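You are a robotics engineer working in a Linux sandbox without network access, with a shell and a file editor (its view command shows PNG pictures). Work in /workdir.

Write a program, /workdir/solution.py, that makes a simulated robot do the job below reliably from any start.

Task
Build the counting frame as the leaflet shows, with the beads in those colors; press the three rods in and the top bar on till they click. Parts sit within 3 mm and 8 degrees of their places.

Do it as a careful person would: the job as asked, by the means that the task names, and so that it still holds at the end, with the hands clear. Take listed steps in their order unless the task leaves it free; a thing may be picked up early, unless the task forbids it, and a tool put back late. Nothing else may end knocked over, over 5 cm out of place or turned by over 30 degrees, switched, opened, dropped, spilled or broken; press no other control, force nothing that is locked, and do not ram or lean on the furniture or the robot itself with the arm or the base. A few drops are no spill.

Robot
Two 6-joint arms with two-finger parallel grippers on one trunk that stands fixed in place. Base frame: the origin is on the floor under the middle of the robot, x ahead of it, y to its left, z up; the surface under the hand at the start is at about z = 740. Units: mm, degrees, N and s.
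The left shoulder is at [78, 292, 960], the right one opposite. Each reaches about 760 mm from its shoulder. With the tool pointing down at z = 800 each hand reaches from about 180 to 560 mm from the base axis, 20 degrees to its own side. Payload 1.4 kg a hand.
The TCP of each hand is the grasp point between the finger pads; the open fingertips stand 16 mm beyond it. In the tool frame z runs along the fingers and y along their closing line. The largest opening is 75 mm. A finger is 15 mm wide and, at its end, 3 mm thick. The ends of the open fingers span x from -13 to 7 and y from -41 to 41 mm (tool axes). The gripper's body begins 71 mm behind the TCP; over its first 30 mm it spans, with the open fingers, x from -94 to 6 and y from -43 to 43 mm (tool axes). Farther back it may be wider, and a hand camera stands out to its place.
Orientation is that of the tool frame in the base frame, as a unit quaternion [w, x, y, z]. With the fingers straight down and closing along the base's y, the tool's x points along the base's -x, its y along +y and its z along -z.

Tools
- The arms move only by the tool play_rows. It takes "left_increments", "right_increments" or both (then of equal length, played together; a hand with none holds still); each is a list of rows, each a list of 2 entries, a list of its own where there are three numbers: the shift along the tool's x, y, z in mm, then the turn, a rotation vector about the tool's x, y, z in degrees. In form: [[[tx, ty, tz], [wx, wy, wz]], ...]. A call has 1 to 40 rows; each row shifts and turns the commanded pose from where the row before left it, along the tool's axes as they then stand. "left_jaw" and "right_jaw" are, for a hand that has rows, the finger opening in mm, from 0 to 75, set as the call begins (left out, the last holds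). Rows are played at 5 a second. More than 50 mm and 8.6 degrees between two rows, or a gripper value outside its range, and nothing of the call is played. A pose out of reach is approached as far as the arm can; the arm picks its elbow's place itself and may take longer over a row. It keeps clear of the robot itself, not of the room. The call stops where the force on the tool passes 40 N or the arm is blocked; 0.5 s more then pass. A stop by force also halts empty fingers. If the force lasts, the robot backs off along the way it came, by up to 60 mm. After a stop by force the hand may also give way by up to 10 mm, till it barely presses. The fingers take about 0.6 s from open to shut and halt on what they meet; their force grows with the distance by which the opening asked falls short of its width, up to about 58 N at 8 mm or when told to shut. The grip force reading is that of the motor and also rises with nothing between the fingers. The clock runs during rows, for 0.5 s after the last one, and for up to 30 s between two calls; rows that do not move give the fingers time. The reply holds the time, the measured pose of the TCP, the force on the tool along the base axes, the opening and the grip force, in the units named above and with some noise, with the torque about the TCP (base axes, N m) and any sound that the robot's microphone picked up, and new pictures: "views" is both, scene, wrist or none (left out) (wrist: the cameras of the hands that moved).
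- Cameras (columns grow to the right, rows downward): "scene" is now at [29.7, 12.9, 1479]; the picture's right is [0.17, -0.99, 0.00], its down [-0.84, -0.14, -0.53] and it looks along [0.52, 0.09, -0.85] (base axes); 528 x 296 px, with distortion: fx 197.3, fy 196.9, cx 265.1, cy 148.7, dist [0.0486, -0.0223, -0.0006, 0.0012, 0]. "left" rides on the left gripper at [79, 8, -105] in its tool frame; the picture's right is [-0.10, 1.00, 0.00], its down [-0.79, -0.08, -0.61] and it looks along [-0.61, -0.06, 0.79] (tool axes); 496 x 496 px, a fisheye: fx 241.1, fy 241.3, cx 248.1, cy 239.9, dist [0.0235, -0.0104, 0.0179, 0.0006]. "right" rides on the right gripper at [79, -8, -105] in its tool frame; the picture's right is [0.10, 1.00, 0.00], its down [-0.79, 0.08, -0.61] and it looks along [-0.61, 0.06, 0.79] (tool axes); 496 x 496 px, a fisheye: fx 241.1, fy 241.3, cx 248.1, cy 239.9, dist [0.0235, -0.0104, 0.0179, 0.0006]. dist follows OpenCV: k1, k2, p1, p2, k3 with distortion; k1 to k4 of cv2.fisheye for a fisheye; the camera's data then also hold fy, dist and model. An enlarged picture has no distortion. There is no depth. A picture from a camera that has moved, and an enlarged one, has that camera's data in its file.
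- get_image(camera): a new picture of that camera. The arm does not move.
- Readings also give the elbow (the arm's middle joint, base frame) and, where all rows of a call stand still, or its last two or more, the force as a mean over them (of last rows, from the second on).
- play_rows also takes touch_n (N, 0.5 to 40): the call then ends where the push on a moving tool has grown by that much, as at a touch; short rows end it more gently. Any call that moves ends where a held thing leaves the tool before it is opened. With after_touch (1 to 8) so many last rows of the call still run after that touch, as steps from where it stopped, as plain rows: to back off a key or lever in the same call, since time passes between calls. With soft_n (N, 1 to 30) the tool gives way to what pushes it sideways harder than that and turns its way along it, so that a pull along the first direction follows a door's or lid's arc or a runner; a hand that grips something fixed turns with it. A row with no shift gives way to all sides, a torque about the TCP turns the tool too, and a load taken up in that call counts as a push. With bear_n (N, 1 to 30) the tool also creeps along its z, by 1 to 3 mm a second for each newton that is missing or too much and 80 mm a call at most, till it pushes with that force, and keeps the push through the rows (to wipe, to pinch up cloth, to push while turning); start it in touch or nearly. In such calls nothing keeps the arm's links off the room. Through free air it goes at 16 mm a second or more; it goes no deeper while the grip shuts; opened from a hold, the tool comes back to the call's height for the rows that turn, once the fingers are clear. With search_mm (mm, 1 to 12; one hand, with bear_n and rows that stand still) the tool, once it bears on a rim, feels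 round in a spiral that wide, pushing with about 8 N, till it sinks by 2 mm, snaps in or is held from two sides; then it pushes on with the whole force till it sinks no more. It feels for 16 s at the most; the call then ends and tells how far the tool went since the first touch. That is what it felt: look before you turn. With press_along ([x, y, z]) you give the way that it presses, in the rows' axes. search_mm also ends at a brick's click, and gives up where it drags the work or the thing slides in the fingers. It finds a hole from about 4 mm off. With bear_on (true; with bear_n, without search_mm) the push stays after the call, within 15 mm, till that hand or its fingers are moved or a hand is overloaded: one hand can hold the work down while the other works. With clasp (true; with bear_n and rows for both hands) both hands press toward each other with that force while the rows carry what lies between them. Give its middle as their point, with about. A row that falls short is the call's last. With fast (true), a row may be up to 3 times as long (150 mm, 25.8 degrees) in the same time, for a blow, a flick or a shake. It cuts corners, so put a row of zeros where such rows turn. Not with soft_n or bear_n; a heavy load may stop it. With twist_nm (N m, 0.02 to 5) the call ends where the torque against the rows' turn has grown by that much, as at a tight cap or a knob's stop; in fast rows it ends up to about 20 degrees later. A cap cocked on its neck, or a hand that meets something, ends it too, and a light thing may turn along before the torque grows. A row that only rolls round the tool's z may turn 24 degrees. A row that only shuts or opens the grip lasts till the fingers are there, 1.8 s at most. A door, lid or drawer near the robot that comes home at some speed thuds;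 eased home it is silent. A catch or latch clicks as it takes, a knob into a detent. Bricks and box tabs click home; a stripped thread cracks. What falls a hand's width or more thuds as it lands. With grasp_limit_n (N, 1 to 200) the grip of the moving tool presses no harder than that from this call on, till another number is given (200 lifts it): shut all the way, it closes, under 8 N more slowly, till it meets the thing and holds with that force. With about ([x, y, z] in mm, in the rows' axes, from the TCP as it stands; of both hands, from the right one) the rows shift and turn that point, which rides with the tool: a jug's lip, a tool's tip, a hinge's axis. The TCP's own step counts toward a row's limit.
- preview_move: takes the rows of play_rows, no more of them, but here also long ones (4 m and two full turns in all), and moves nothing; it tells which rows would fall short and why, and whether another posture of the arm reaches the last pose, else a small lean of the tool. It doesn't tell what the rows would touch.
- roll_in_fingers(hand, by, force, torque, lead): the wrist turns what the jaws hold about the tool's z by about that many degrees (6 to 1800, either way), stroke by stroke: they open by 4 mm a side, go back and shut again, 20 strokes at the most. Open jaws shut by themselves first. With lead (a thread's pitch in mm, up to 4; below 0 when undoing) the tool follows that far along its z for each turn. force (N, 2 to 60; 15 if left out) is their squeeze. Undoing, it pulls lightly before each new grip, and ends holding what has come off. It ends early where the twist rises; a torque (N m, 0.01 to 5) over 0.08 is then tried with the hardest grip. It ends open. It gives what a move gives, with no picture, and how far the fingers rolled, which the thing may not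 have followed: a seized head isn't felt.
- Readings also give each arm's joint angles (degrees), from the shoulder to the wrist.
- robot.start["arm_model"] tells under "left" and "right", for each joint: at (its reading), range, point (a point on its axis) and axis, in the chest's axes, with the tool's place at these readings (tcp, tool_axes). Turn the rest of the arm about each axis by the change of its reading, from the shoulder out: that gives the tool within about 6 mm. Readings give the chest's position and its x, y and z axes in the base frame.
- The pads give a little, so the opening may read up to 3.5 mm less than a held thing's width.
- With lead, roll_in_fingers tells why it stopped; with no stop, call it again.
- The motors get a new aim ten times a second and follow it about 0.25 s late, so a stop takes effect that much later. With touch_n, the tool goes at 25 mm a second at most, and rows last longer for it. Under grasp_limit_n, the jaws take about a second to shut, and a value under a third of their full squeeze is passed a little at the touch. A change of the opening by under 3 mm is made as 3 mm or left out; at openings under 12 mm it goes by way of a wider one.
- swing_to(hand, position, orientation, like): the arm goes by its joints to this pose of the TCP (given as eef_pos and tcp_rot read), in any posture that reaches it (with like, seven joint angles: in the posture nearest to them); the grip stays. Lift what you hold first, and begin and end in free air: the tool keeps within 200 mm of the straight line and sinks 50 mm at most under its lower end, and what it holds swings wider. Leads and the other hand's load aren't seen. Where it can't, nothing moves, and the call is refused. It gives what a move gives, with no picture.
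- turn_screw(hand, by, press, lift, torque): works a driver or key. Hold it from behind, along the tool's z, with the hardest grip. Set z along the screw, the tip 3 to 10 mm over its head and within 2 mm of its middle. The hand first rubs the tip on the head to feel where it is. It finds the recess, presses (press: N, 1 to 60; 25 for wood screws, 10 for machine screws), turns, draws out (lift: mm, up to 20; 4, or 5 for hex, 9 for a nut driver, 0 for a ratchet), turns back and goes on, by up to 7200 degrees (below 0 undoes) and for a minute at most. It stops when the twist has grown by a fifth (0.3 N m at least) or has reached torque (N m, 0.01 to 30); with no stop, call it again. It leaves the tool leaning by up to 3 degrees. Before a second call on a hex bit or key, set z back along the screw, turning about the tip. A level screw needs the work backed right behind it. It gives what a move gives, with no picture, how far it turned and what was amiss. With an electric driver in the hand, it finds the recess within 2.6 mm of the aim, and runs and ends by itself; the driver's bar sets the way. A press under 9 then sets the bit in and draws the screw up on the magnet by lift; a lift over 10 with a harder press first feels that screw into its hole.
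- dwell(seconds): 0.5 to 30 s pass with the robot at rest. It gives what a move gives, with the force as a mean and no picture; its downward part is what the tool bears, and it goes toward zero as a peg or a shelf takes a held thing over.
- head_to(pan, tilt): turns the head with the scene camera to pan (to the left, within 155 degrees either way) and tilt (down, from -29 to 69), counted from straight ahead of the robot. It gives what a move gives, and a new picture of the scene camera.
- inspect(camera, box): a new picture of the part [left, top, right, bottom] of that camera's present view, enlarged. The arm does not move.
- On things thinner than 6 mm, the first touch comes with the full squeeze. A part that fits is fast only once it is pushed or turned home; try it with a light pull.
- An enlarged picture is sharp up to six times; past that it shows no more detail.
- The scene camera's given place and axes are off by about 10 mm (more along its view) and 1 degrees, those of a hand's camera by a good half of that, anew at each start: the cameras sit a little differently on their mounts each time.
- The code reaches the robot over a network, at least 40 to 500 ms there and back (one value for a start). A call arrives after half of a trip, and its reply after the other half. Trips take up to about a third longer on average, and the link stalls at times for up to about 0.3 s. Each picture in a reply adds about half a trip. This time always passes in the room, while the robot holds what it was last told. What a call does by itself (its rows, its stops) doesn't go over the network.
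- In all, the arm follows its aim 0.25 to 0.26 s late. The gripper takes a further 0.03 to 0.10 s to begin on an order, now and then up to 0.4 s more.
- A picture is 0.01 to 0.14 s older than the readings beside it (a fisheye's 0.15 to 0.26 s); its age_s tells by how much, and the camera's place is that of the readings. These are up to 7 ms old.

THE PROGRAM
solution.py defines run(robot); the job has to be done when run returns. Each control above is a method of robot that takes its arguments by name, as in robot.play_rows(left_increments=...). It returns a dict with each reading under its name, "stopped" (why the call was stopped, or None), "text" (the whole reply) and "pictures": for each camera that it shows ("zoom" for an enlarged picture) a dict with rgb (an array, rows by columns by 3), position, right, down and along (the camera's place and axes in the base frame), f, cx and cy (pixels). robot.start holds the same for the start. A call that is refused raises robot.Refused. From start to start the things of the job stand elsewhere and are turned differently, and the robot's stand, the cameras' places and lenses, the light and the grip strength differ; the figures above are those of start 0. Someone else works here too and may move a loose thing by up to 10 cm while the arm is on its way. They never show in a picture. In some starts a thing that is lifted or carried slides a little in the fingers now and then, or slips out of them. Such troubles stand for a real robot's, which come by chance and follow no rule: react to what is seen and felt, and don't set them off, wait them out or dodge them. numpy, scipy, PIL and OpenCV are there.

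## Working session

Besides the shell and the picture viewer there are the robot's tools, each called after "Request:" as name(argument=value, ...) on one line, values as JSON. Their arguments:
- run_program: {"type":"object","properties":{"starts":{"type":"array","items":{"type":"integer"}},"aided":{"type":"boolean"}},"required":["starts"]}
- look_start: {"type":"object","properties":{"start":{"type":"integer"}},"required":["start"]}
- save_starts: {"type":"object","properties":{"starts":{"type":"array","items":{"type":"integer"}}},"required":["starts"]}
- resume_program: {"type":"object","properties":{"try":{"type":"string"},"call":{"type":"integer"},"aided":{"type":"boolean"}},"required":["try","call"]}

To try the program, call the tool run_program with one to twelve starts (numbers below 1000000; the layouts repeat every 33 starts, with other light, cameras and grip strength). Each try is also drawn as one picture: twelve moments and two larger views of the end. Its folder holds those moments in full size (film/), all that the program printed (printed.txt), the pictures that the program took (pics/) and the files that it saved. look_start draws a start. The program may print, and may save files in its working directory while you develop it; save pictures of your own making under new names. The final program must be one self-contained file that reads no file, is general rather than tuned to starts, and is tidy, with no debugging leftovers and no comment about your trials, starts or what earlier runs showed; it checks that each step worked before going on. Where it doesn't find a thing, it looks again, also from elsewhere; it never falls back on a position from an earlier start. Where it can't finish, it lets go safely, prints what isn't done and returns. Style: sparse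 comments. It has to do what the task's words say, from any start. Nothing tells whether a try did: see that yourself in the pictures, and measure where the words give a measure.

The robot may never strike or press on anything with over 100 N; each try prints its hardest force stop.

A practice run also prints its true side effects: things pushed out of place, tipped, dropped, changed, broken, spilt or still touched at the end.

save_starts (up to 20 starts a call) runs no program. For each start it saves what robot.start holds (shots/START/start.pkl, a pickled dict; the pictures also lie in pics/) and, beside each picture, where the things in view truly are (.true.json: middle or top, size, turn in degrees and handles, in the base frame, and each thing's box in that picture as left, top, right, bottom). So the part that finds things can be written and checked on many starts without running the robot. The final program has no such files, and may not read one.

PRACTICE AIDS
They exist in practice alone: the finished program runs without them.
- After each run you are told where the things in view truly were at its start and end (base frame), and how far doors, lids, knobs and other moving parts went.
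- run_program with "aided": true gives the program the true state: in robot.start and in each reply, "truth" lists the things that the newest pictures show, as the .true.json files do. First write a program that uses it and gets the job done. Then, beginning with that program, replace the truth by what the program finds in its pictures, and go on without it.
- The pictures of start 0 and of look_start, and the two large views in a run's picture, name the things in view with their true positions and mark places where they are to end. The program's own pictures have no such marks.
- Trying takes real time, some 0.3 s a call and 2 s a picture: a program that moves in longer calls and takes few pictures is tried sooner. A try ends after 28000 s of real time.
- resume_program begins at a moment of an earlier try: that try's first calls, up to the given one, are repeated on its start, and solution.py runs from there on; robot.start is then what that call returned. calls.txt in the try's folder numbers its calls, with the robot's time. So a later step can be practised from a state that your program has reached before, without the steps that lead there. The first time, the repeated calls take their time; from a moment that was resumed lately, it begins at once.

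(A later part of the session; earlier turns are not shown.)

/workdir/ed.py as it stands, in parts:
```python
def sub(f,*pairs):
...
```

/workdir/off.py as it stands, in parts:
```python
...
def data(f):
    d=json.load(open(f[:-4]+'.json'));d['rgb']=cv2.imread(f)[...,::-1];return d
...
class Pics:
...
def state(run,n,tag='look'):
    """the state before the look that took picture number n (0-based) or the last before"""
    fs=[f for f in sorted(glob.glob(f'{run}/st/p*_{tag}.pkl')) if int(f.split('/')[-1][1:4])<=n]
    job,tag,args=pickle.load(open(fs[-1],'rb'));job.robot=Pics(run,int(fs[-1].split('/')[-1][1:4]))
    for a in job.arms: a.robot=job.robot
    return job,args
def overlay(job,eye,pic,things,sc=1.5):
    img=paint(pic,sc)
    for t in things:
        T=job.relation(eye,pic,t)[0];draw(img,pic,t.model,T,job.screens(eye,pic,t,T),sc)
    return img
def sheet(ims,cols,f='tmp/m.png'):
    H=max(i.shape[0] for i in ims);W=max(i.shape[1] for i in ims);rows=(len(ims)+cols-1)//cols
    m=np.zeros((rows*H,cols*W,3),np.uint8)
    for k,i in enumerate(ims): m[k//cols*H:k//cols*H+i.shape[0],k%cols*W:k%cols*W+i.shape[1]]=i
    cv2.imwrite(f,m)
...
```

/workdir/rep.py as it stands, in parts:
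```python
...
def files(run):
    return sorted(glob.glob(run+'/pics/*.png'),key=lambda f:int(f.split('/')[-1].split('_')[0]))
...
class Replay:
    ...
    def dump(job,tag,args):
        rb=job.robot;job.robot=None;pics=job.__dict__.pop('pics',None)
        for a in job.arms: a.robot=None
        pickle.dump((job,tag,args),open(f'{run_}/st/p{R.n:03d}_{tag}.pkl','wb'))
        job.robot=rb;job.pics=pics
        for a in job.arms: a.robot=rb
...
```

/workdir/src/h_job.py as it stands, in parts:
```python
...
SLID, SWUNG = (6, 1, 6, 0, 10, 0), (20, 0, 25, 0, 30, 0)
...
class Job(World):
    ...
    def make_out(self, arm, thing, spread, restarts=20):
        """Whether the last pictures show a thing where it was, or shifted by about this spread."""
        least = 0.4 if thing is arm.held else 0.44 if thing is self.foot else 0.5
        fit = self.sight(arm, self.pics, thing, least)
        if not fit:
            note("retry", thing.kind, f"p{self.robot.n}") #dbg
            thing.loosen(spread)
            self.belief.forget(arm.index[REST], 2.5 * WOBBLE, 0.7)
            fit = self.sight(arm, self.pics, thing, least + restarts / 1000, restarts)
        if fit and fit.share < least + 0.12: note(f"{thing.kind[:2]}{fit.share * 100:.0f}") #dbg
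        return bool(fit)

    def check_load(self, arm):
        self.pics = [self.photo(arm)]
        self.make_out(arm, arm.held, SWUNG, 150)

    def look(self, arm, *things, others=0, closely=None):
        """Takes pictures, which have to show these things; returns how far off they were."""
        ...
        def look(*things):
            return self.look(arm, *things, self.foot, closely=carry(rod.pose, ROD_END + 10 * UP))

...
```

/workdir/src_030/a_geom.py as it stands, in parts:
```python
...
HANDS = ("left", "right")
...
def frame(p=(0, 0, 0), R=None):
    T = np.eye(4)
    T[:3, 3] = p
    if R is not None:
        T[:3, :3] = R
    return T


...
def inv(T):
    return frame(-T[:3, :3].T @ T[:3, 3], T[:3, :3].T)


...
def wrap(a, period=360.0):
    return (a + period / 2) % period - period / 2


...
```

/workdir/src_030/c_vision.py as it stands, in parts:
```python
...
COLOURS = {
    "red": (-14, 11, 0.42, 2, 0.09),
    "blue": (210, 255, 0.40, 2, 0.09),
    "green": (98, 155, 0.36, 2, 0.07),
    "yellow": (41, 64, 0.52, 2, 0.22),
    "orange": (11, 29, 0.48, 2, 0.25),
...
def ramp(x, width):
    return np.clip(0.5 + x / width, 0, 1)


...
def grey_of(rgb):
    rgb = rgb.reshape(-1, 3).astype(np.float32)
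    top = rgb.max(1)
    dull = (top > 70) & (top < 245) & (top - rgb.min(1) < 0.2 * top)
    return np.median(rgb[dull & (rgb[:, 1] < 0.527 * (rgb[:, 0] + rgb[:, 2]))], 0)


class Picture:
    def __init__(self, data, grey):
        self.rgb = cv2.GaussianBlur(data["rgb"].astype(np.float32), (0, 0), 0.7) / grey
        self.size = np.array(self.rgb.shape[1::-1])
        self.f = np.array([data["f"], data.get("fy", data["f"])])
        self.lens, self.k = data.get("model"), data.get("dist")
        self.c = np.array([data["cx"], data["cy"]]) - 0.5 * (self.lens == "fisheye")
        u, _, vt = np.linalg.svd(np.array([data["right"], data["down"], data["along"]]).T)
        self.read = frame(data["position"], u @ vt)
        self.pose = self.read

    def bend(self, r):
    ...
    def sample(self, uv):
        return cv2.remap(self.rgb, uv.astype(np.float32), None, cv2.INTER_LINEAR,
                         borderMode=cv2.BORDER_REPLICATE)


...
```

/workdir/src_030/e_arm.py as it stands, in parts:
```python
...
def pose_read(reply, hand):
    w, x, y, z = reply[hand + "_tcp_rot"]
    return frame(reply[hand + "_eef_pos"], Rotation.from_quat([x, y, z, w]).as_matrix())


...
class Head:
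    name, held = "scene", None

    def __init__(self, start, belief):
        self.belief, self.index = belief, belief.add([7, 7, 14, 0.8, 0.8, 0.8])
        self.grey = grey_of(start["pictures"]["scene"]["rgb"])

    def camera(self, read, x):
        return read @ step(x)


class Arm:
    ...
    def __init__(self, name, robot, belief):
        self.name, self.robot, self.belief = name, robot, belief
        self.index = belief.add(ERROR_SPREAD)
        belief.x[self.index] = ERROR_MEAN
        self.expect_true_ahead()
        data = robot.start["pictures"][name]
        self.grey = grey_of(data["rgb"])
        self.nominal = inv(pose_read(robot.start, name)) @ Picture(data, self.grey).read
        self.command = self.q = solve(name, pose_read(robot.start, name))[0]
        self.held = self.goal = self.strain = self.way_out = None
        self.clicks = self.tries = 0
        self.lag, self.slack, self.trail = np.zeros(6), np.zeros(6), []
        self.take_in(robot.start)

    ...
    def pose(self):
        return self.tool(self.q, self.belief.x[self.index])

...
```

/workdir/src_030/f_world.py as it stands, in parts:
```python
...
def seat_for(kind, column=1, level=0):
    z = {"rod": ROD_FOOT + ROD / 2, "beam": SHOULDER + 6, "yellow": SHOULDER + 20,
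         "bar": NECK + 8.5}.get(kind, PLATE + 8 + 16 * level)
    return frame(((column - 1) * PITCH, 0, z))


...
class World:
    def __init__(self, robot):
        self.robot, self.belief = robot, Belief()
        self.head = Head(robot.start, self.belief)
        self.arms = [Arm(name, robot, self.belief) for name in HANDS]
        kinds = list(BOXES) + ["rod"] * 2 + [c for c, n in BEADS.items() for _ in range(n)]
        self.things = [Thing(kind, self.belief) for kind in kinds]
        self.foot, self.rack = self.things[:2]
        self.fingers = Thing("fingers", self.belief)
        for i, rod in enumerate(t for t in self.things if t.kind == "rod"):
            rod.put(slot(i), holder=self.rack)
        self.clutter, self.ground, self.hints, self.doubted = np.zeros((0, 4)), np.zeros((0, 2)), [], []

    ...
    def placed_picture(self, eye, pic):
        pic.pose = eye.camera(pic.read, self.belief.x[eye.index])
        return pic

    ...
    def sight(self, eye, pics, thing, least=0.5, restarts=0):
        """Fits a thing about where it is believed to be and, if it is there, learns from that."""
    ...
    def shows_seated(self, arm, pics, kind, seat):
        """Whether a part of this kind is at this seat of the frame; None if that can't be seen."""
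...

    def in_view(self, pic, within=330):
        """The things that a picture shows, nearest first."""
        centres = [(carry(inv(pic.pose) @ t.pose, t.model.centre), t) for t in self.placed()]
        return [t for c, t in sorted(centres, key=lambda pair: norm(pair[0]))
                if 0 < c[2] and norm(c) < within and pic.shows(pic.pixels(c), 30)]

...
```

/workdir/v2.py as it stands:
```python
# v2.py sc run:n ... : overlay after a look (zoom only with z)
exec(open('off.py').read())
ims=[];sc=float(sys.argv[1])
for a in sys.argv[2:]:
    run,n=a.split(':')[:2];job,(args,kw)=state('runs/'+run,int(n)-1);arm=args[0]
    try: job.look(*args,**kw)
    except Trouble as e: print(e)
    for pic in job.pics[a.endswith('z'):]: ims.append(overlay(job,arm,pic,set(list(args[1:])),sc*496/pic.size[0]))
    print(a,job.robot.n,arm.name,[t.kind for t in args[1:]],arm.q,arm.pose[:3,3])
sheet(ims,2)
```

View /workdir/tmp/m.png

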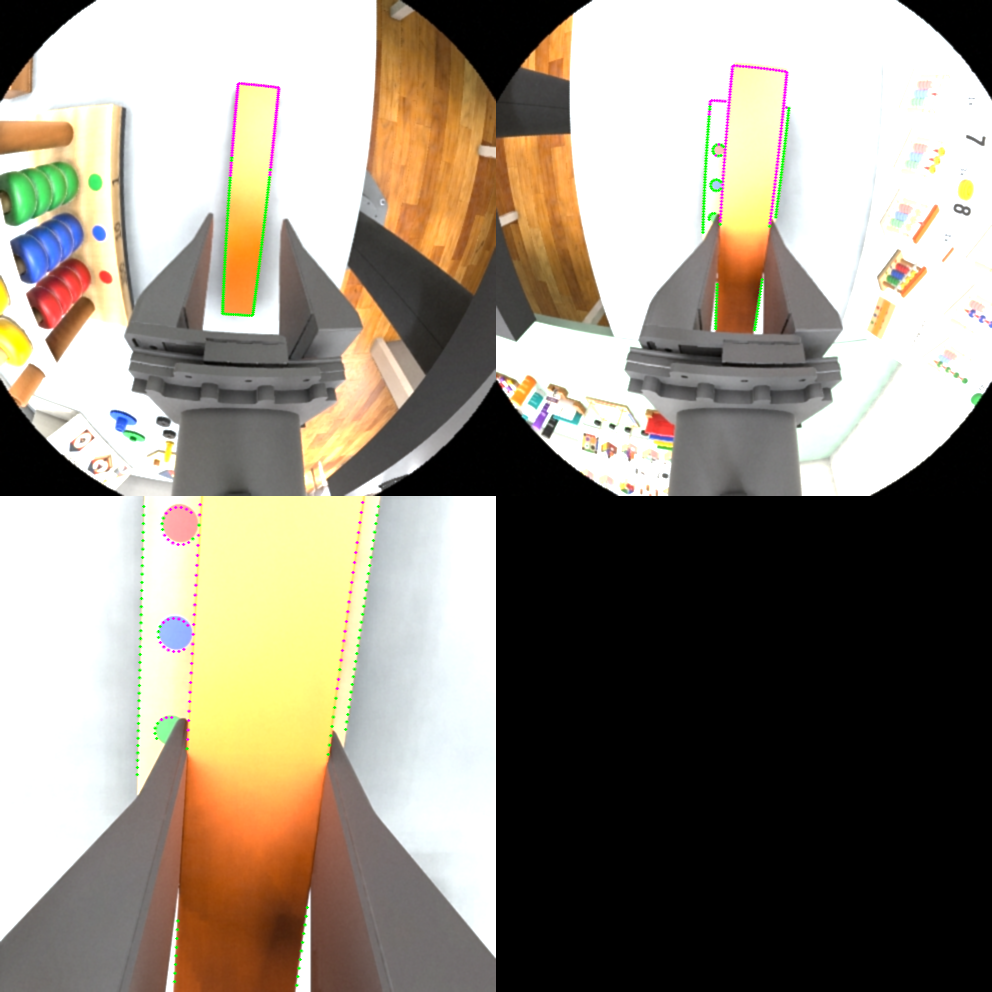

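```bash
cd /workdir && cat > an61.py <<'EOF'
exec(open('off.py').read())
P=Pics('runs/030_start37',0)
ims=[]
for n in (114,115,116):
    im=cv2.imread(P.files[n]);ims.append(cv2.resize(im,(496,496)));print(P.files[n],im.shape)
    if n==115:
        for y in range(70,330,15):
            x=int(264-(y-70)*.09);p=im[y-1:y+2,x-1:x+2,::-1].mean((0,1));print(y,p,cv2.cvtColor(p[None,None].astype(np.float32)/255,cv2.COLOR_RGB2HSV)[0,0]*(1,100,100))
        print(im[150,205:300:3,::-1])
sheet(ims,3)
EOF
python an61.py
```

```text
runs/030_start37/pics/479_right.png (496, 496, 3)
runs/030_start37/pics/486_right.png (496, 496, 3)
70 [254.4 215.8 122.4] [42.4 51.9 99.8]
85 [254.9 217.3 126.8] [ 42.4  50.3 100. ]
100 [254.6 218.1 127.9] [42.7 49.8 99.8]
115 [254.8 218.9 130.4] [42.7 48.8 99.9]
130 [253.  216.8 128.6] [42.5 49.2 99.2]
145 [253.9 216.3 127.9] [42.1 49.6 99.6]
160 [254.1 215.2 124.7] [42.  50.9 99.7]
175 [254.8 212.6 119. ] [41.3 53.3 99.9]
190 [254.7 204.9 108.9] [39.5 57.2 99.9]
205 [254.6 195.   96.7] [37.4 62.  99.8]
220 [254.3 180.8  81.7] [34.4 67.9 99.7]
235 [254.4 147.4  68.7] [25.4 73.  99.8]
250 [216.8 104.8  47.2] [20.4 78.2 85. ]
265 [156.3  73.7  26.4] [21.8 83.1 61.3]
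280 [113.6  51.3  12.7] [23.  88.8 44.5]
295 [103.7  48.   16.6] [21.7 84.  40.7]
310 [102.   47.7  19.3] [20.6 81.  40. ]
325 [106.   50.9  21.4] [20.9 79.8 41.6]
[[179 176 166]
 [174 172 160]
 [252 235 185]
 [255 244 177]
 [230 155 122]
 [255 134 125]
 [255 133 125]
 [253 130 120]
 [250 177 110]
 [254 220 132]
 [255 221 132]
 [255 220 132]
 [255 219 130]
 [254 218 128]
 [255 218 129]
 [255 220 130]
 [255 218 128]
 [255 217 127]
 [255 215 127]
 [255 215 127]
 [255 216 128]
 [255 215 127]
 [255 214 127]
 [255 214 128]
 [255 214 128]
 [255 213 128]
 [240 182 110]
 [239 201 150]
 [147 139 124]
 [151 150 144]
 [152 151 145]
 [156 155 146]]
runs/030_start37/pics/487_zoom.png (496, 496, 3)
```

View /workdir/tmp/m.png

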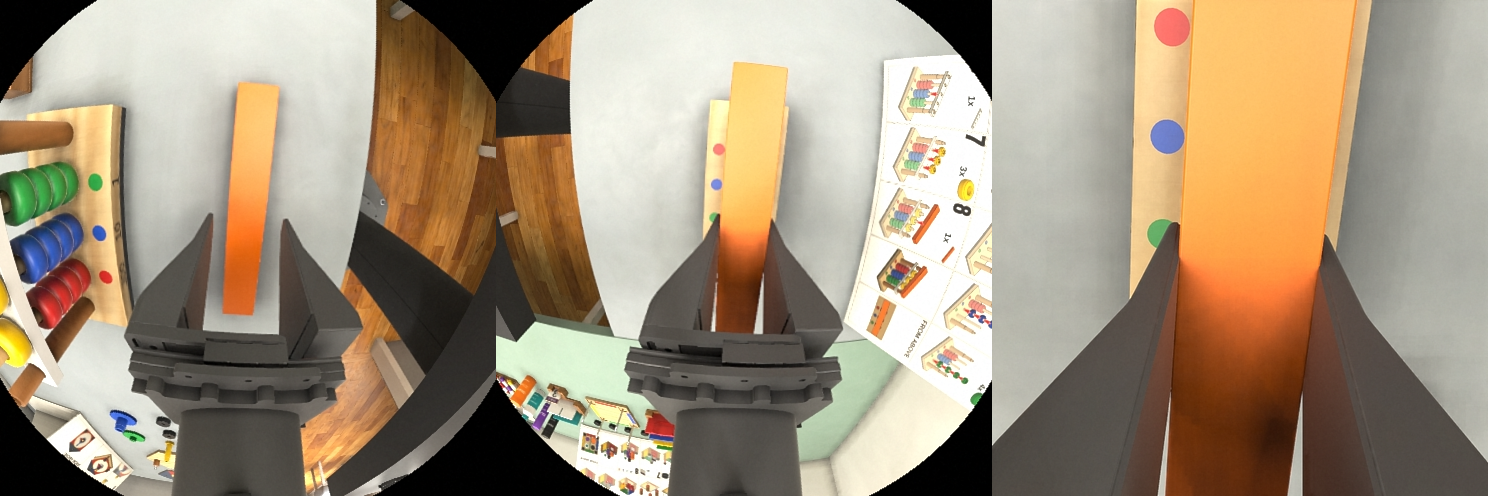

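```bash
cd /workdir && cat rep.py; ls -d runs/*/st | tr '\n' ' '; (for r in 030_start26 030_start41 030_start49 030_start59 030_start22 030_start44; do python rep.py runs/$r > tmp/rep_$r.txt 2>&1; done &  for r in 030_start48 030_start60 030_start32 030_start54 027_start50; do python rep.py runs/$r > tmp/rep_$r.txt 2>&1; done; wait); tail -n 2 tmp/rep_0*.txt | cut -c1-200
```

```text
# rep.py RUN : replays a run with its own code and dumps the state before each look -> RUN/st/pNNN.pkl
import sys,glob,json,pickle,os,copy,io,contextlib
import cv2
def data(f):
    d=json.load(open(f[:-4]+'.json'));d['rgb']=cv2.imread(f)[...,::-1];return d
def files(run):
    return sorted(glob.glob(run+'/pics/*.png'),key=lambda f:int(f.split('/')[-1].split('_')[0]))
class End(BaseException): pass
class Replay:
    class Refused(Exception): pass
    def __init__(s,run):
        s.all=pickle.load(open(run+'/log.pkl','rb'));s.start=dict(s.all[0][2]);fs=files(run)
        s.start['pictures']={f[:-4].split('_')[-1]:data(f) for f in fs[:3]}
        s.files=fs[4:];s.n=0;s.log=[0]
    def __getattr__(s,name):
        def f(**k):
            if len(s.log)>=len(s.all): raise End()
            n,a,r=s.all[len(s.log)];s.log.append(0)
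            if n!=name: print('DIVERGED at',len(s.log),n,name);raise End()
            r=dict(r)
            if n in('get_image','inspect'):
                r['pictures']={k['camera'] if n=='get_image' else 'zoom':data(s.files[s.n])};s.n+=1
            return r
        return f
if __name__=='__main__':
    run_=sys.argv[1].rstrip('/')
    exec(open(run_+'/solution.py').read())
    os.makedirs(run_+'/st',exist_ok=True)
    R=Replay(run_)
    def dump(job,tag,args):
        rb=job.robot;job.robot=None;pics=job.__dict__.pop('pics',None)
        for a in job.arms: a.robot=None
        pickle.dump((job,tag,args),open(f'{run_}/st/p{R.n:03d}_{tag}.pkl','wb'))
        job.robot=rb;job.pics=pics
        for a in job.arms: a.robot=rb
    def hook(name):
        f0=getattr(Job,name)
        def f(self,*a,**k):
            dump(self,name,(a,k) if name!='search' else None);return f0(self,*a,**k)
        setattr(Job,name,f)
    for n in ('look','survey','fetch','calibrate'): hook(n)
    try: Job(R).build()
    except End: pass
    print()
runs/019_start1/st runs/019_start2/st runs/019_start3/st runs/019_start5/st runs/022_start1/st runs/022_start3/st runs/022_start5/st runs/022_start6/st runs/022_start8/st runs/024_start10/st runs/024_start17/st runs/024_start18/st runs/024_start19/st runs/024_start2/st runs/024_start5/st runs/024_start7/st runs/024_start8/st runs/025_start33/st runs/025_start34/st runs/025_start35/st runs/025_start37/st runs/025_start38/st runs/025_start41/st runs/025_start44/st runs/025_start45/st runs/025_start47/st runs/025_start50/st runs/025_start51/st runs/025_start52/st runs/027_start36/st runs/027_start39/st runs/027_start42/st runs/027_start46/st runs/027_start50/st runs/027_start52/st runs/028_start71/st runs/028_start77/st runs/028_start78/st runs/028_start80/st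 runs/028_start81/st runs/028_start85/st runs/029_start22/st runs/029_start26/st runs/029_start27/st runs/030_start27/st runs/030_start37/st 
Still running in the background as job /tmp/bash_jobs.1000/13b6a680382c (pid 5702).
```

```bash
cd /workdir && cat > shares.py <<'EOF'
# shares.py TAG KINDS run... : first-sight shares of each look with the current src -> tmp/sh_TAG_run.pkl
exec(open('off.py').read())
def note(*a): pass
tag,kinds=sys.argv[1],sys.argv[2].split(',')
Fit0=Fit
fits=[]
class Fit(Fit0):
    def __init__(s,*a,**k):
        Fit0.__init__(s,*a,**k);fits.append((a[1],s))
for run in sys.argv[3:]:
    out={}
    P=Pics('runs/'+run,0)
    greys={}
    if os.environ.get('REGREY'):
        for cam in HANDS: greys[cam]=grey_of(np.vstack([data(f)['rgb'] for f in P.files if f.endswith(cam+'.png')][:1]))
    for f in sorted(glob.glob(f'runs/{run}/st/p*_look.pkl')):
        n=int(f.split('/')[-1][1:4])
        job,(args,kw)=state('runs/'+run,n);arm=args[0]
        if kinds!=['all'] and not any(t.kind in kinds for t in args[1:]): continue
        if greys: arm.grey=greys[arm.name]
        fits.clear();kw['others']=0
        job.make_out=lambda arm,thing,spread:job.sight(arm,job.pics,thing,0.3) or True
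        job.look(*args,**kw)
        for t in args[1:]:
            fit=[s for m,s in fits if m is t.model][0]
            out[n,t.kind+('*' if t is arm.held else '+' if arm.held else '')]=(fit.share,fit.count,inv(arm.pose)@t.pose)
    pickle.dump(out,open(f'tmp/sh_{tag}_{run}.pkl','wb'))
    by={}
    for (n,k),v in out.items(): by.setdefault(k,[]).append((v[0],n))
    print(run[4:],' '.join(f'{k}:{100*min(v)[0]:.0f}@{min(v)[1]+1}/{100*np.median([x[0] for x in v]):.0f}' for k,v in sorted(by.items())),flush=True)
EOF
sleep 200; cat /tmp/bash_jobs.1000/13b6a680382c/stdout | tail -30 | cut -c1-250
```

```text
        def f(**k):
            if len(s.log)>=len(s.all): raise End()
            n,a,r=s.all[len(s.log)];s.log.append(0)
            if n!=name: print('DIVERGED at',len(s.log),n,name);raise End()
            r=dict(r)
            if n in('get_image','inspect'):
                r['pictures']={k['camera'] if n=='get_image' else 'zoom':data(s.files[s.n])};s.n+=1
            return r
        return f
if __name__=='__main__':
    run_=sys.argv[1].rstrip('/')
    exec(open(run_+'/solution.py').read())
    os.makedirs(run_+'/st',exist_ok=True)
    R=Replay(run_)
    def dump(job,tag,args):
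        rb=job.robot;job.robot=None;pics=job.__dict__.pop('pics',None)
        for a in job.arms: a.robot=None
        pickle.dump((job,tag,args),open(f'{run_}/st/p{R.n:03d}_{tag}.pkl','wb'))
        job.robot=rb;job.pics=pics
        for a in job.arms: a.robot=rb
    def hook(name):
        f0=getattr(Job,name)
        def f(self,*a,**k):
            dump(self,name,(a,k) if name!='search' else None);return f0(self,*a,**k)
        setattr(Job,name,f)
    for n in ('look','survey','fetch','calibrate'): hook(n)
    try: Job(R).build()
    except End: pass
    print()
runs/019_start1/st runs/019_start2/st runs/019_start3/st runs/019_start5/st runs/022_start1/st runs/022_start3/st runs/022_start5/st runs/022_start6/st runs/022_start8/st runs/024_start10/st runs/024_start17/st runs/024_start18/st runs/024_start19/st
```

```bash
cd /workdir && export OMP_NUM_THREADS=1 OPENBLAS_NUM_THREADS=1; grep -l DIVERGED tmp/rep_0*.txt; time ( python shares.py old all 030_start{22,26,27,32,37,41} > tmp/a.txt 2>&1 & python shares.py old all 030_start{44,48,49,54,59,60} > tmp/b.txt 2>&1; wait); cat tmp/a.txt tmp/b.txt
```

```text
start22 bar:100@129/100 bar*:97@130/97 beam:100@108/100 beam*:80@109/80 blue:0@54/96 blue*:73@80/78 foot:65@122/83 foot+:75@85/87 green:98@89/98 green*:61@95/65 rack:94@16/95 red:98@49/99 red*:69@50/85 rod*:89@29/90 yellow:98@117/100 yellow*:76@125/91
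start26 bar:100@133/100 bar*:93@134/93 beam:100@112/100 beam*:90@113/90 blue:87@68/95 blue*:66@74/71 foot:67@110/79 foot+:71@122/85 green:0@92/92 green*:53@103/62 rack:92@16/94 red:26@40/88 red*:82@47/88 rod*:81@29/85 yellow:91@116/98 yellow*:50@127/59
start27 bar:99@128/99 bar*:96@129/96 beam:100@109/100 beam*:87@110/87 blue:96@66/97 blue*:61@62/63 foot:66@126/81 foot+:79@124/88 green:94@102/97 green*:52@89/60 rack:92@16/97 red:76@49/90 red*:61@42/83 rod*:89@17/91 yellow:90@113/95 yellow*:47@119/61
start32 bar:100@123/100 bar*:99@124/99 beam:100@102/100 beam*:92@103/92 blue:90@61/94 blue*:57@55/70 foot:64@121/84 foot+:72@119/90 green:72@95/96 green*:56@82/60 rack:94@16/94 red:91@49/93 red*:71@50/72 rod*:87@23/88 yellow:98@111/98 yellow*:55@112/61
start37 bar:29@176/51 bar*:25@156/25 beam:100@96/100 beam*:88@97/88 blue:69@71/92 blue*:76@67/93 foot:67@113/87 foot+:44@188/95 green:97@76/99 green*:53@82/79 rack:94@28/97 red:84@46/96 red*:84@52/94 rod*:90@23/91 yellow:98@100/100 yellow*:71@111/89
start41 bar:98@134/98 bar*:99@135/99 beam:98@113/100 beam*:76@114/76 blue:84@69/90 blue*:70@70/74 foot:11@16/81 foot+:75@128/90 green:81@104/94 green*:66@95/69 rack:94@35/96 red:94@47/94 red*:81@48/87 rod*:83@42/87 yellow:87@27/100 yellow*:78@123/81
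start44 bar:100@125/100 bar*:98@126/98 beam:100@106/100 beam*:85@107/85 blue:98@63/99 blue*:90@69/92 foot:69@123/88 foot+:74@116/91 green:0@93/92 green*:65@102/79 rack:94@16/95 red:98@34/98 red*:61@49/78 rod*:90@29/91 yellow:97@120/98 yellow*:93@121/93
start48 bar:99@132/99 bar*:98@133/98 beam:100@109/100 beam*:82@110/82 blue:0@63/96 blue*:61@77/71 foot:65@130/84 foot+:75@126/92 green:97@91/98 green*:60@103/75 rack:92@22/93 red:98@41/100 red*:57@54/87 rod*:88@17/89 yellow:89@125/98 yellow*:77@121/86
start49 bar:100@135/100 bar*:92@136/92 beam:100@116/100 beam*:81@117/81 blue:95@74/98 blue*:57@68/62 foot:66@138/84 foot+:73@131/88 green:0@84/97 green*:62@110/66 rack:93@18/95 red:97@43/99 red*:83@51/86 rod*:88@25/88 yellow:93@120/95 yellow*:71@131/93
start54 bar:99@142/99 bar*:98@143/98 beam:100@123/100 beam*:94@124/94 blue:0@84/89 blue*:60@75/64 foot:66@140/84 foot+:76@133/92 green:67@25/91 green*:56@112/62 rack:95@39/96 red:92@45/94 red*:81@53/86 rod*:88@34/89 yellow:96@132/100 yellow*:65@138/66
start59 bar:100@127/100 bar*:97@128/97 beam:100@106/100 beam*:89@107/89 blue:0@54/93 blue*:63@78/72 foot:69@125/83 foot+:74@118/87 green:88@89/96 green*:51@83/56 rack:89@16/94 red:87@39/92 red*:81@45/84 rod*:85@23/86 yellow:92@122/95 yellow*:60@111/62
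start60 bar:100@126/100 bar*:96@127/96 beam:100@107/100 beam*:91@108/91 blue:92@76/96 blue*:58@70/62 foot:66@124/84 foot+:79@122/89 green:94@102/96 green*:55@89/57 rack:90@16/95 red:77@54/94 red*:76@49/85 rod*:81@29/87 yellow:86@111/99 yellow*:53@122/68
real	2m14.630s
user	4m14.118s
sys	0m4.119s
```

```bash
cd /workdir && python v2.py 1.3 030_start27:119:z 030_start59:83:z 030_start26:127:z 030_start49:68:z
```

```text
ye47 030_start27:119:z 120 left ['yellow', 'foot'] [28.  44.6 60.7 40.2 86.  -7.9] [546.4  33.1 921.1]
gr51 030_start59:83:z 84 left ['green', 'foot'] [36.1 50.7 46.5 54.1 99.6 20.5] [516.2  -8.6 919.4]
ye50 030_start26:127:z 128 left ['yellow', 'foot'] [ 37.3  41.4  64.6  38.3 102.7  20.6] [513.6 -10.9 922.2]
030_start49:68:z 69 left ['blue', 'foot'] [ 35.3  48.3  52.1  56.6  62.6 -48.4] [467.7 -43.3 919.8]
```

View /workdir/tmp/m.png

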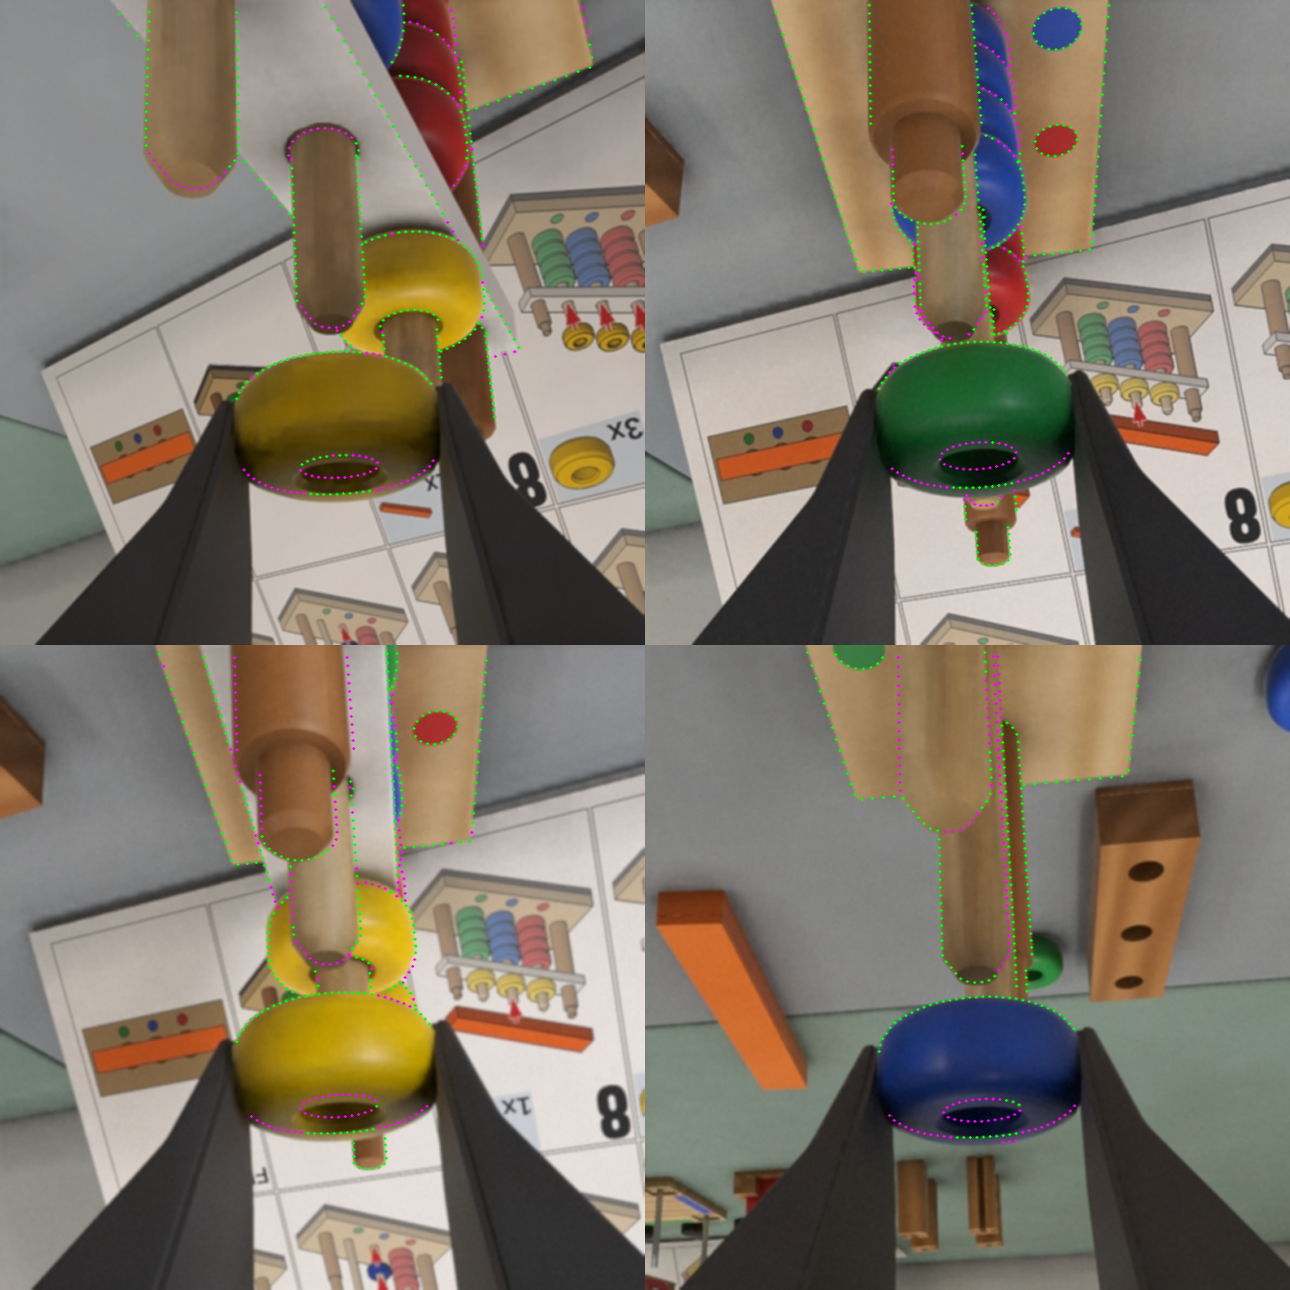

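```bash
cd /workdir && export OMP_NUM_THREADS=1 OPENBLAS_NUM_THREADS=1; cat ed.py; python - <<'EOF'
from ed import sub
sub('c',(('def likeness(rgb, colour):','def grey_of'),''),
('''        self.rgb = cv2.GaussianBlur(data["rgb"].astype(np.float32), (0, 0), 0.7) / grey
''','''        self.full = 255 / grey.max()
        self.rgb = cv2.GaussianBlur(np.minimum(data["rgb"] / grey, self.full).astype(np.float32), (0, 0), 0.7)
'''),
('''                         borderMode=cv2.BORDER_REPLICATE)
''','''                         borderMode=cv2.BORDER_REPLICATE)

    def likeness(self, rgb, colour):
        h, s, v = np.moveaxis(cv2.cvtColor(rgb, cv2.COLOR_RGB2HSV), -1, 0)
        if colour == "black":
            return ramp(0.65 - v, 0.3) * ramp(0.13 - s * v, 0.06)
        h0, h1, s0, s1, v0 = COLOURS[colour]
        if colour == "orange":  # glare turns it pale yellow
            glare = ramp(v / self.full - 0.96, 0.04)
            h1, s0 = h1 + 22 * glare, s0 - 0.08 * glare
        hue = 1.0 if colour == "white" else ramp((h1 - h0) / 2 - np.abs(wrap(h - (h0 + h1) / 2)), 5)
        return hue * ramp(s - s0, 0.12) * ramp(s1 - s, 0.1) * ramp(v - v0, min(v0, 0.15))
'''),
('like = likeness(rgb[k], colour)','like = pic.likeness(rgb[k], colour)'),
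('cv2.filter2D(likeness(self.rgb','cv2.filter2D(self.pic.likeness(self.rgb'),
('like = likeness(self.rgb, colour)','like = self.pic.likeness(self.rgb, colour)'))
EOF
grep -n "likeness\|grey" src/*.py; sed -n 15,32p src/c_vision.py
```

```text
def sub(f,*pairs):
    f={'a':'a_geom','c':'c_vision','d':'d_models','e':'e_arm','f':'f_world','g':'g_plan','h':'h_job'}.get(f,f);f=f if '.' in f else f'/workdir/src/{f}.py'
    s=open(f).read()
    for a,b in pairs:
        if isinstance(a,tuple): i=s.index(a[0]);j=s.index(a[1],i);s=s[:i]+b+s[j:]
        else:
            assert s.count(a)==1,(s.count(a),a);s=s.replace(a,b)
    open(f,'w').write(s)
src/c_vision.py:3:# hue from, hue to, least and most saturation, least brightness (grey is 1)
src/c_vision.py:22:def grey_of(rgb):
src/c_vision.py:30:    def __init__(self, data, grey):
src/c_vision.py:31:        self.full = 255 / grey.max()
src/c_vision.py:32:        self.rgb = cv2.GaussianBlur(np.minimum(data["rgb"] / grey, self.full).astype(np.float32), (0, 0), 0.7)
src/c_vision.py:79:    def likeness(self, rgb, colour):
src/c_vision.py:166:        like = pic.likeness(rgb[k], colour)
src/c_vision.py:281:        score = cv2.filter2D(self.pic.likeness(self.rgb, colour), -1, kernel.astype(np.float32))
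src/c_vision.py:287:        like = self.pic.likeness(self.rgb, colour)
src/e_arm.py:131:        self.grey = grey_of(start["pictures"]["scene"]["rgb"])
src/e_arm.py:146:        self.grey = grey_of(data["rgb"])
src/e_arm.py:147:        self.nominal = inv(pose_read(robot.start, name)) @ Picture(data, self.grey).read
src/f_world.py:121:        return self.placed_picture(eye, Picture(data, eye.grey))
src/f_world.py:211:        if len(uv) >= 5 and likeness(pics[-1].sample(uv[None]), kind).mean() < .8: note(f"seat {likeness(pics[-1].sample(uv[None]), kind).mean():.2f}") #dbg
src/f_world.py:212:        return likeness(pics[-1].sample(uv[None]), kind).mean() > 0.45 if len(uv) >= 5 else None
}


def ramp(x, width):
    return np.clip(0.5 + x / width, 0, 1)


def grey_of(rgb):
    rgb = rgb.reshape(-1, 3).astype(np.float32)
    top = rgb.max(1)
    dull = (top > 70) & (top < 245) & (top - rgb.min(1) < 0.2 * top)
    return np.median(rgb[dull & (rgb[:, 1] < 0.527 * (rgb[:, 0] + rgb[:, 2]))], 0)


class Picture:
    def __init__(self, data, grey):
        self.full = 255 / grey.max()
        self.rgb = cv2.GaussianBlur(np.minimum(data["rgb"] / grey, self.full).astype(np.float32), (0, 0), 0.7)
```

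```bash
cd /workdir && export OMP_NUM_THREADS=1 OPENBLAS_NUM_THREADS=1; python - <<'EOF'
from ed import sub
sub('c',('''        u, _, vt = np.linalg.svd(np.array([data["right"], data["down"], data["along"]]).T)
        self.read = frame(data["position"], u @ vt)
        self.pose = self.read
''','''        self.pose = self.read = camera_read(data)
'''),
('class Picture:','''def camera_read(data):
    u, _, vt = np.linalg.svd(np.array([data["right"], data["down"], data["along"]]).T)
    return frame(data["position"], u @ vt)


class Picture:'''))
sub('e',('''    name, held = "scene", None

    def __init__(self, start, belief):
''','''    name, held, grey = "scene", None, None

    def __init__(self, belief):
'''),('''        self.grey = grey_of(start["pictures"]["scene"]["rgb"])
''',''),
('''        data = robot.start["pictures"][name]
        self.grey = grey_of(data["rgb"])
        self.nominal = inv(pose_read(robot.start, name)) @ Picture(data, self.grey).read
''','''        self.nominal = inv(pose_read(robot.start, name)) @ camera_read(robot.start["pictures"][name])
'''),('self.held = self.goal = self.strain = self.way_out = None','self.grey = self.held = self.goal = self.strain = self.way_out = None'))
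sub('f',('Head(robot.start, self.belief)','Head(self.belief)'),
('''        return self.placed_picture(eye, Picture(data, eye.grey))
''','''        if eye.grey is None:
            eye.grey = grey_of(data["rgb"])
        return self.placed_picture(eye, Picture(data, eye.grey))
'''),
(('        if len(uv) >= 5 and likeness','\n    def in_view'),'''        if len(uv) < 5:
            return None
        match = pics[-1].likeness(pics[-1].sample(uv[None]), kind).mean()
        if match < .8: note(f"seat {match:.2f}") #dbg
        return match > 0.45
'''))
sub('h',('''        least = 0.4 if thing is arm.held else 0.44 if thing is self.foot else 0.5
''','''        least = 0.44 if thing is self.foot else 0.5
        if thing is arm.held:
            least = 0.33 if thing.shape == "bead" else 0.4
'''),
('''        self.make_out(arm, arm.held, SWUNG, 150)
''','''        self.make_out(arm, arm.held, SWUNG if arm.held.kind == "rod" else SLID, 150)
'''))
EOF
sed -i 's/if os.environ.get(.REGREY.):/if 1:/' shares.py
time ( python shares.py new all 030_start{22,26,27,32,37,41} > tmp/a.txt 2>&1 & python shares.py new all 030_start{44,48,49,54,59,60} > tmp/b.txt 2>&1; wait); cat tmp/a.txt tmp/b.txt
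```

```text
start22 bar:100@129/100 bar*:98@130/98 beam:100@108/100 beam*:78@109/78 blue:0@54/96 blue*:73@80/76 foot:62@127/82 foot+:75@90/86 green:98@84/98 green*:61@95/64 rack:94@22/95 red:98@49/99 red*:68@50/84 rod*:89@29/91 yellow:98@117/100 yellow*:63@125/88
start26 bar:100@133/100 bar*:94@134/94 beam:100@112/100 beam*:92@113/92 blue:87@68/95 blue*:63@74/71 foot:67@110/80 foot+:71@122/86 green:0@92/92 green*:53@103/62 rack:93@16/94 red:23@40/88 red*:83@47/88 rod*:80@29/86 yellow:93@116/98 yellow*:50@127/59
start27 bar:99@128/99 bar*:97@129/97 beam:100@109/100 beam*:90@110/90 blue:96@66/97 blue*:62@62/63 foot:66@126/81 foot+:79@124/89 green:94@102/96 green*:52@89/61 rack:92@16/97 red:76@49/90 red*:60@42/83 rod*:89@17/91 yellow:90@113/95 yellow*:51@119/55
start32 bar:100@123/100 bar*:99@124/99 beam:100@102/100 beam*:93@103/93 blue:90@61/94 blue*:57@55/70 foot:64@121/84 foot+:72@119/90 green:72@95/97 green*:56@82/60 rack:93@22/94 red:91@49/93 red*:71@45/73 rod*:87@23/88 yellow:98@111/98 yellow*:53@112/61
start37 bar:24@176/71 bar*:32@188/87 beam:100@96/100 beam*:72@97/72 blue:69@71/94 blue*:74@67/87 foot:64@113/85 foot+:46@188/94 green:97@76/98 green*:49@82/70 rack:94@28/97 red:81@46/97 red*:87@52/89 rod*:91@23/91 yellow:98@100/100 yellow*:69@111/83
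start41 bar:99@134/99 bar*:99@135/99 beam:98@113/100 beam*:88@114/88 blue:84@69/90 blue*:68@70/74 foot:24@16/80 foot+:75@128/90 green:83@104/95 green*:64@90/66 rack:95@35/96 red:90@57/94 red*:85@53/88 rod*:83@42/87 yellow:86@27/100 yellow*:77@118/81
start44 bar:100@125/100 bar*:98@126/98 beam:100@106/100 beam*:86@107/86 blue:98@63/99 blue*:90@69/92 foot:69@123/87 foot+:73@116/90 green:0@93/92 green*:64@102/79 rack:96@28/96 red:98@34/98 red*:61@49/78 rod*:90@29/92 yellow:97@120/98 yellow*:91@121/94
start48 bar:99@132/99 bar*:98@133/98 beam:100@109/100 beam*:83@110/83 blue:0@63/96 blue*:61@77/72 foot:66@123/84 foot+:76@128/92 green:97@91/98 green*:61@103/75 rack:92@22/93 red:98@41/100 red*:60@52/87 rod*:89@29/89 yellow:91@125/98 yellow*:76@121/87
start49 bar:100@135/100 bar*:97@136/97 beam:100@116/100 beam*:81@117/81 blue:95@74/98 blue*:56@68/65 foot:67@133/84 foot+:72@131/88 green:0@84/97 green*:63@110/66 rack:93@18/95 red:97@43/99 red*:83@51/85 rod*:88@25/88 yellow:93@130/94 yellow*:69@131/92
start54 bar:99@142/99 bar*:98@143/98 beam:100@123/100 beam*:97@124/97 blue:0@84/90 blue*:61@75/64 foot:65@140/85 foot+:76@133/92 green:67@25/92 green*:56@112/62 rack:95@39/96 red:92@45/94 red*:82@53/86 rod*:88@34/88 yellow:93@132/100 yellow*:65@128/66
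start59 bar:100@127/100 bar*:97@128/97 beam:100@106/100 beam*:91@107/91 blue:0@54/93 blue*:61@78/70 foot:69@125/83 foot+:75@118/88 green:88@89/97 green*:51@83/56 rack:90@16/94 red:84@39/90 red*:80@45/85 rod*:86@23/86 yellow:91@122/93 yellow*:51@111/59
start60 bar:100@126/100 bar*:96@127/96 beam:100@107/100 beam*:89@108/89 blue:92@76/96 blue*:58@70/63 foot:67@124/84 foot+:79@122/89 green:94@102/96 green*:55@89/57 rack:90@16/95 red:77@54/94 red*:76@49/86 rod*:81@29/87 yellow:86@111/99 yellow*:59@122/69
real	2m16.704s
user	4m24.449s
sys	0m3.371s
```

```bash
cd /workdir && cat > v4.py <<'EOF'
# v4.py sc run:n[:z] : as v2, with the grey of the first working picture
exec(open('off.py').read())
ims=[];sc=float(sys.argv[1])
for a in sys.argv[2:]:
    run,n=a.split(':')[:2];job,(args,kw)=state('runs/'+run,int(n)-1);arm=args[0]
    arm.grey=grey_of([data(f)['rgb'] for f in job.robot.files if f.endswith(arm.name+'.png')][0])
    try: job.look(*args,**kw)
    except Trouble as e: print(e)
    for pic in job.pics[a.endswith('z'):]: ims.append(overlay(job,arm,pic,set(list(args[1:])),sc*496/pic.size[0]))
    print(a,job.robot.n,arm.name,[t.kind for t in args[1:]],arm.q,arm.pose[:3,3])
    if not arm.held and job.fitted:
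        st=list(job.fitted)[-1];print(st,job.shows_seated(arm,job.pics,st[0],seat_for(*st)))
sheet(ims,2)
EOF
python v4.py 1.3 030_start37:117 030_start49:140 030_start37:115; tail -c 300 runs/030_start49/printed.txt
```

```text
030_start37:117 117 right ['bar', 'foot'] [ 0.9 54.1 42.4 82.6 74.8 93.6] [ 549.  -207.8  924.8]
030_start49:140 138 right ['foot'] [ 43.4  13.1 109.3  20.9 119.1  32.7] [408.4 -49.3 931.7]
('bar', 1, 0) True
030_start37:115 115 right ['bar'] [ 26.   37.8 100.7  48.8 103.1 -62.3] [ 399.1 -219.4  803.3]
('yellow', 2, 0) None
n-0.6,-1.0 F10 |2 s1.8:-0:1 k11 pin0.1,-0.3 F10 |3 |4 |5 |6 |7 |8 |9 |10 room-0 room-0 |11 retry green p84 found green [ 287. -207.  748.] 0 
  !! #313 p84 the green part is not where it was !! |12 |13 m [ 2. -2.  1.] d3 |14 |15 |16 |17 |18 |19 F14 seat 0.54/117 [0. 0.] The counting frame is built.
```

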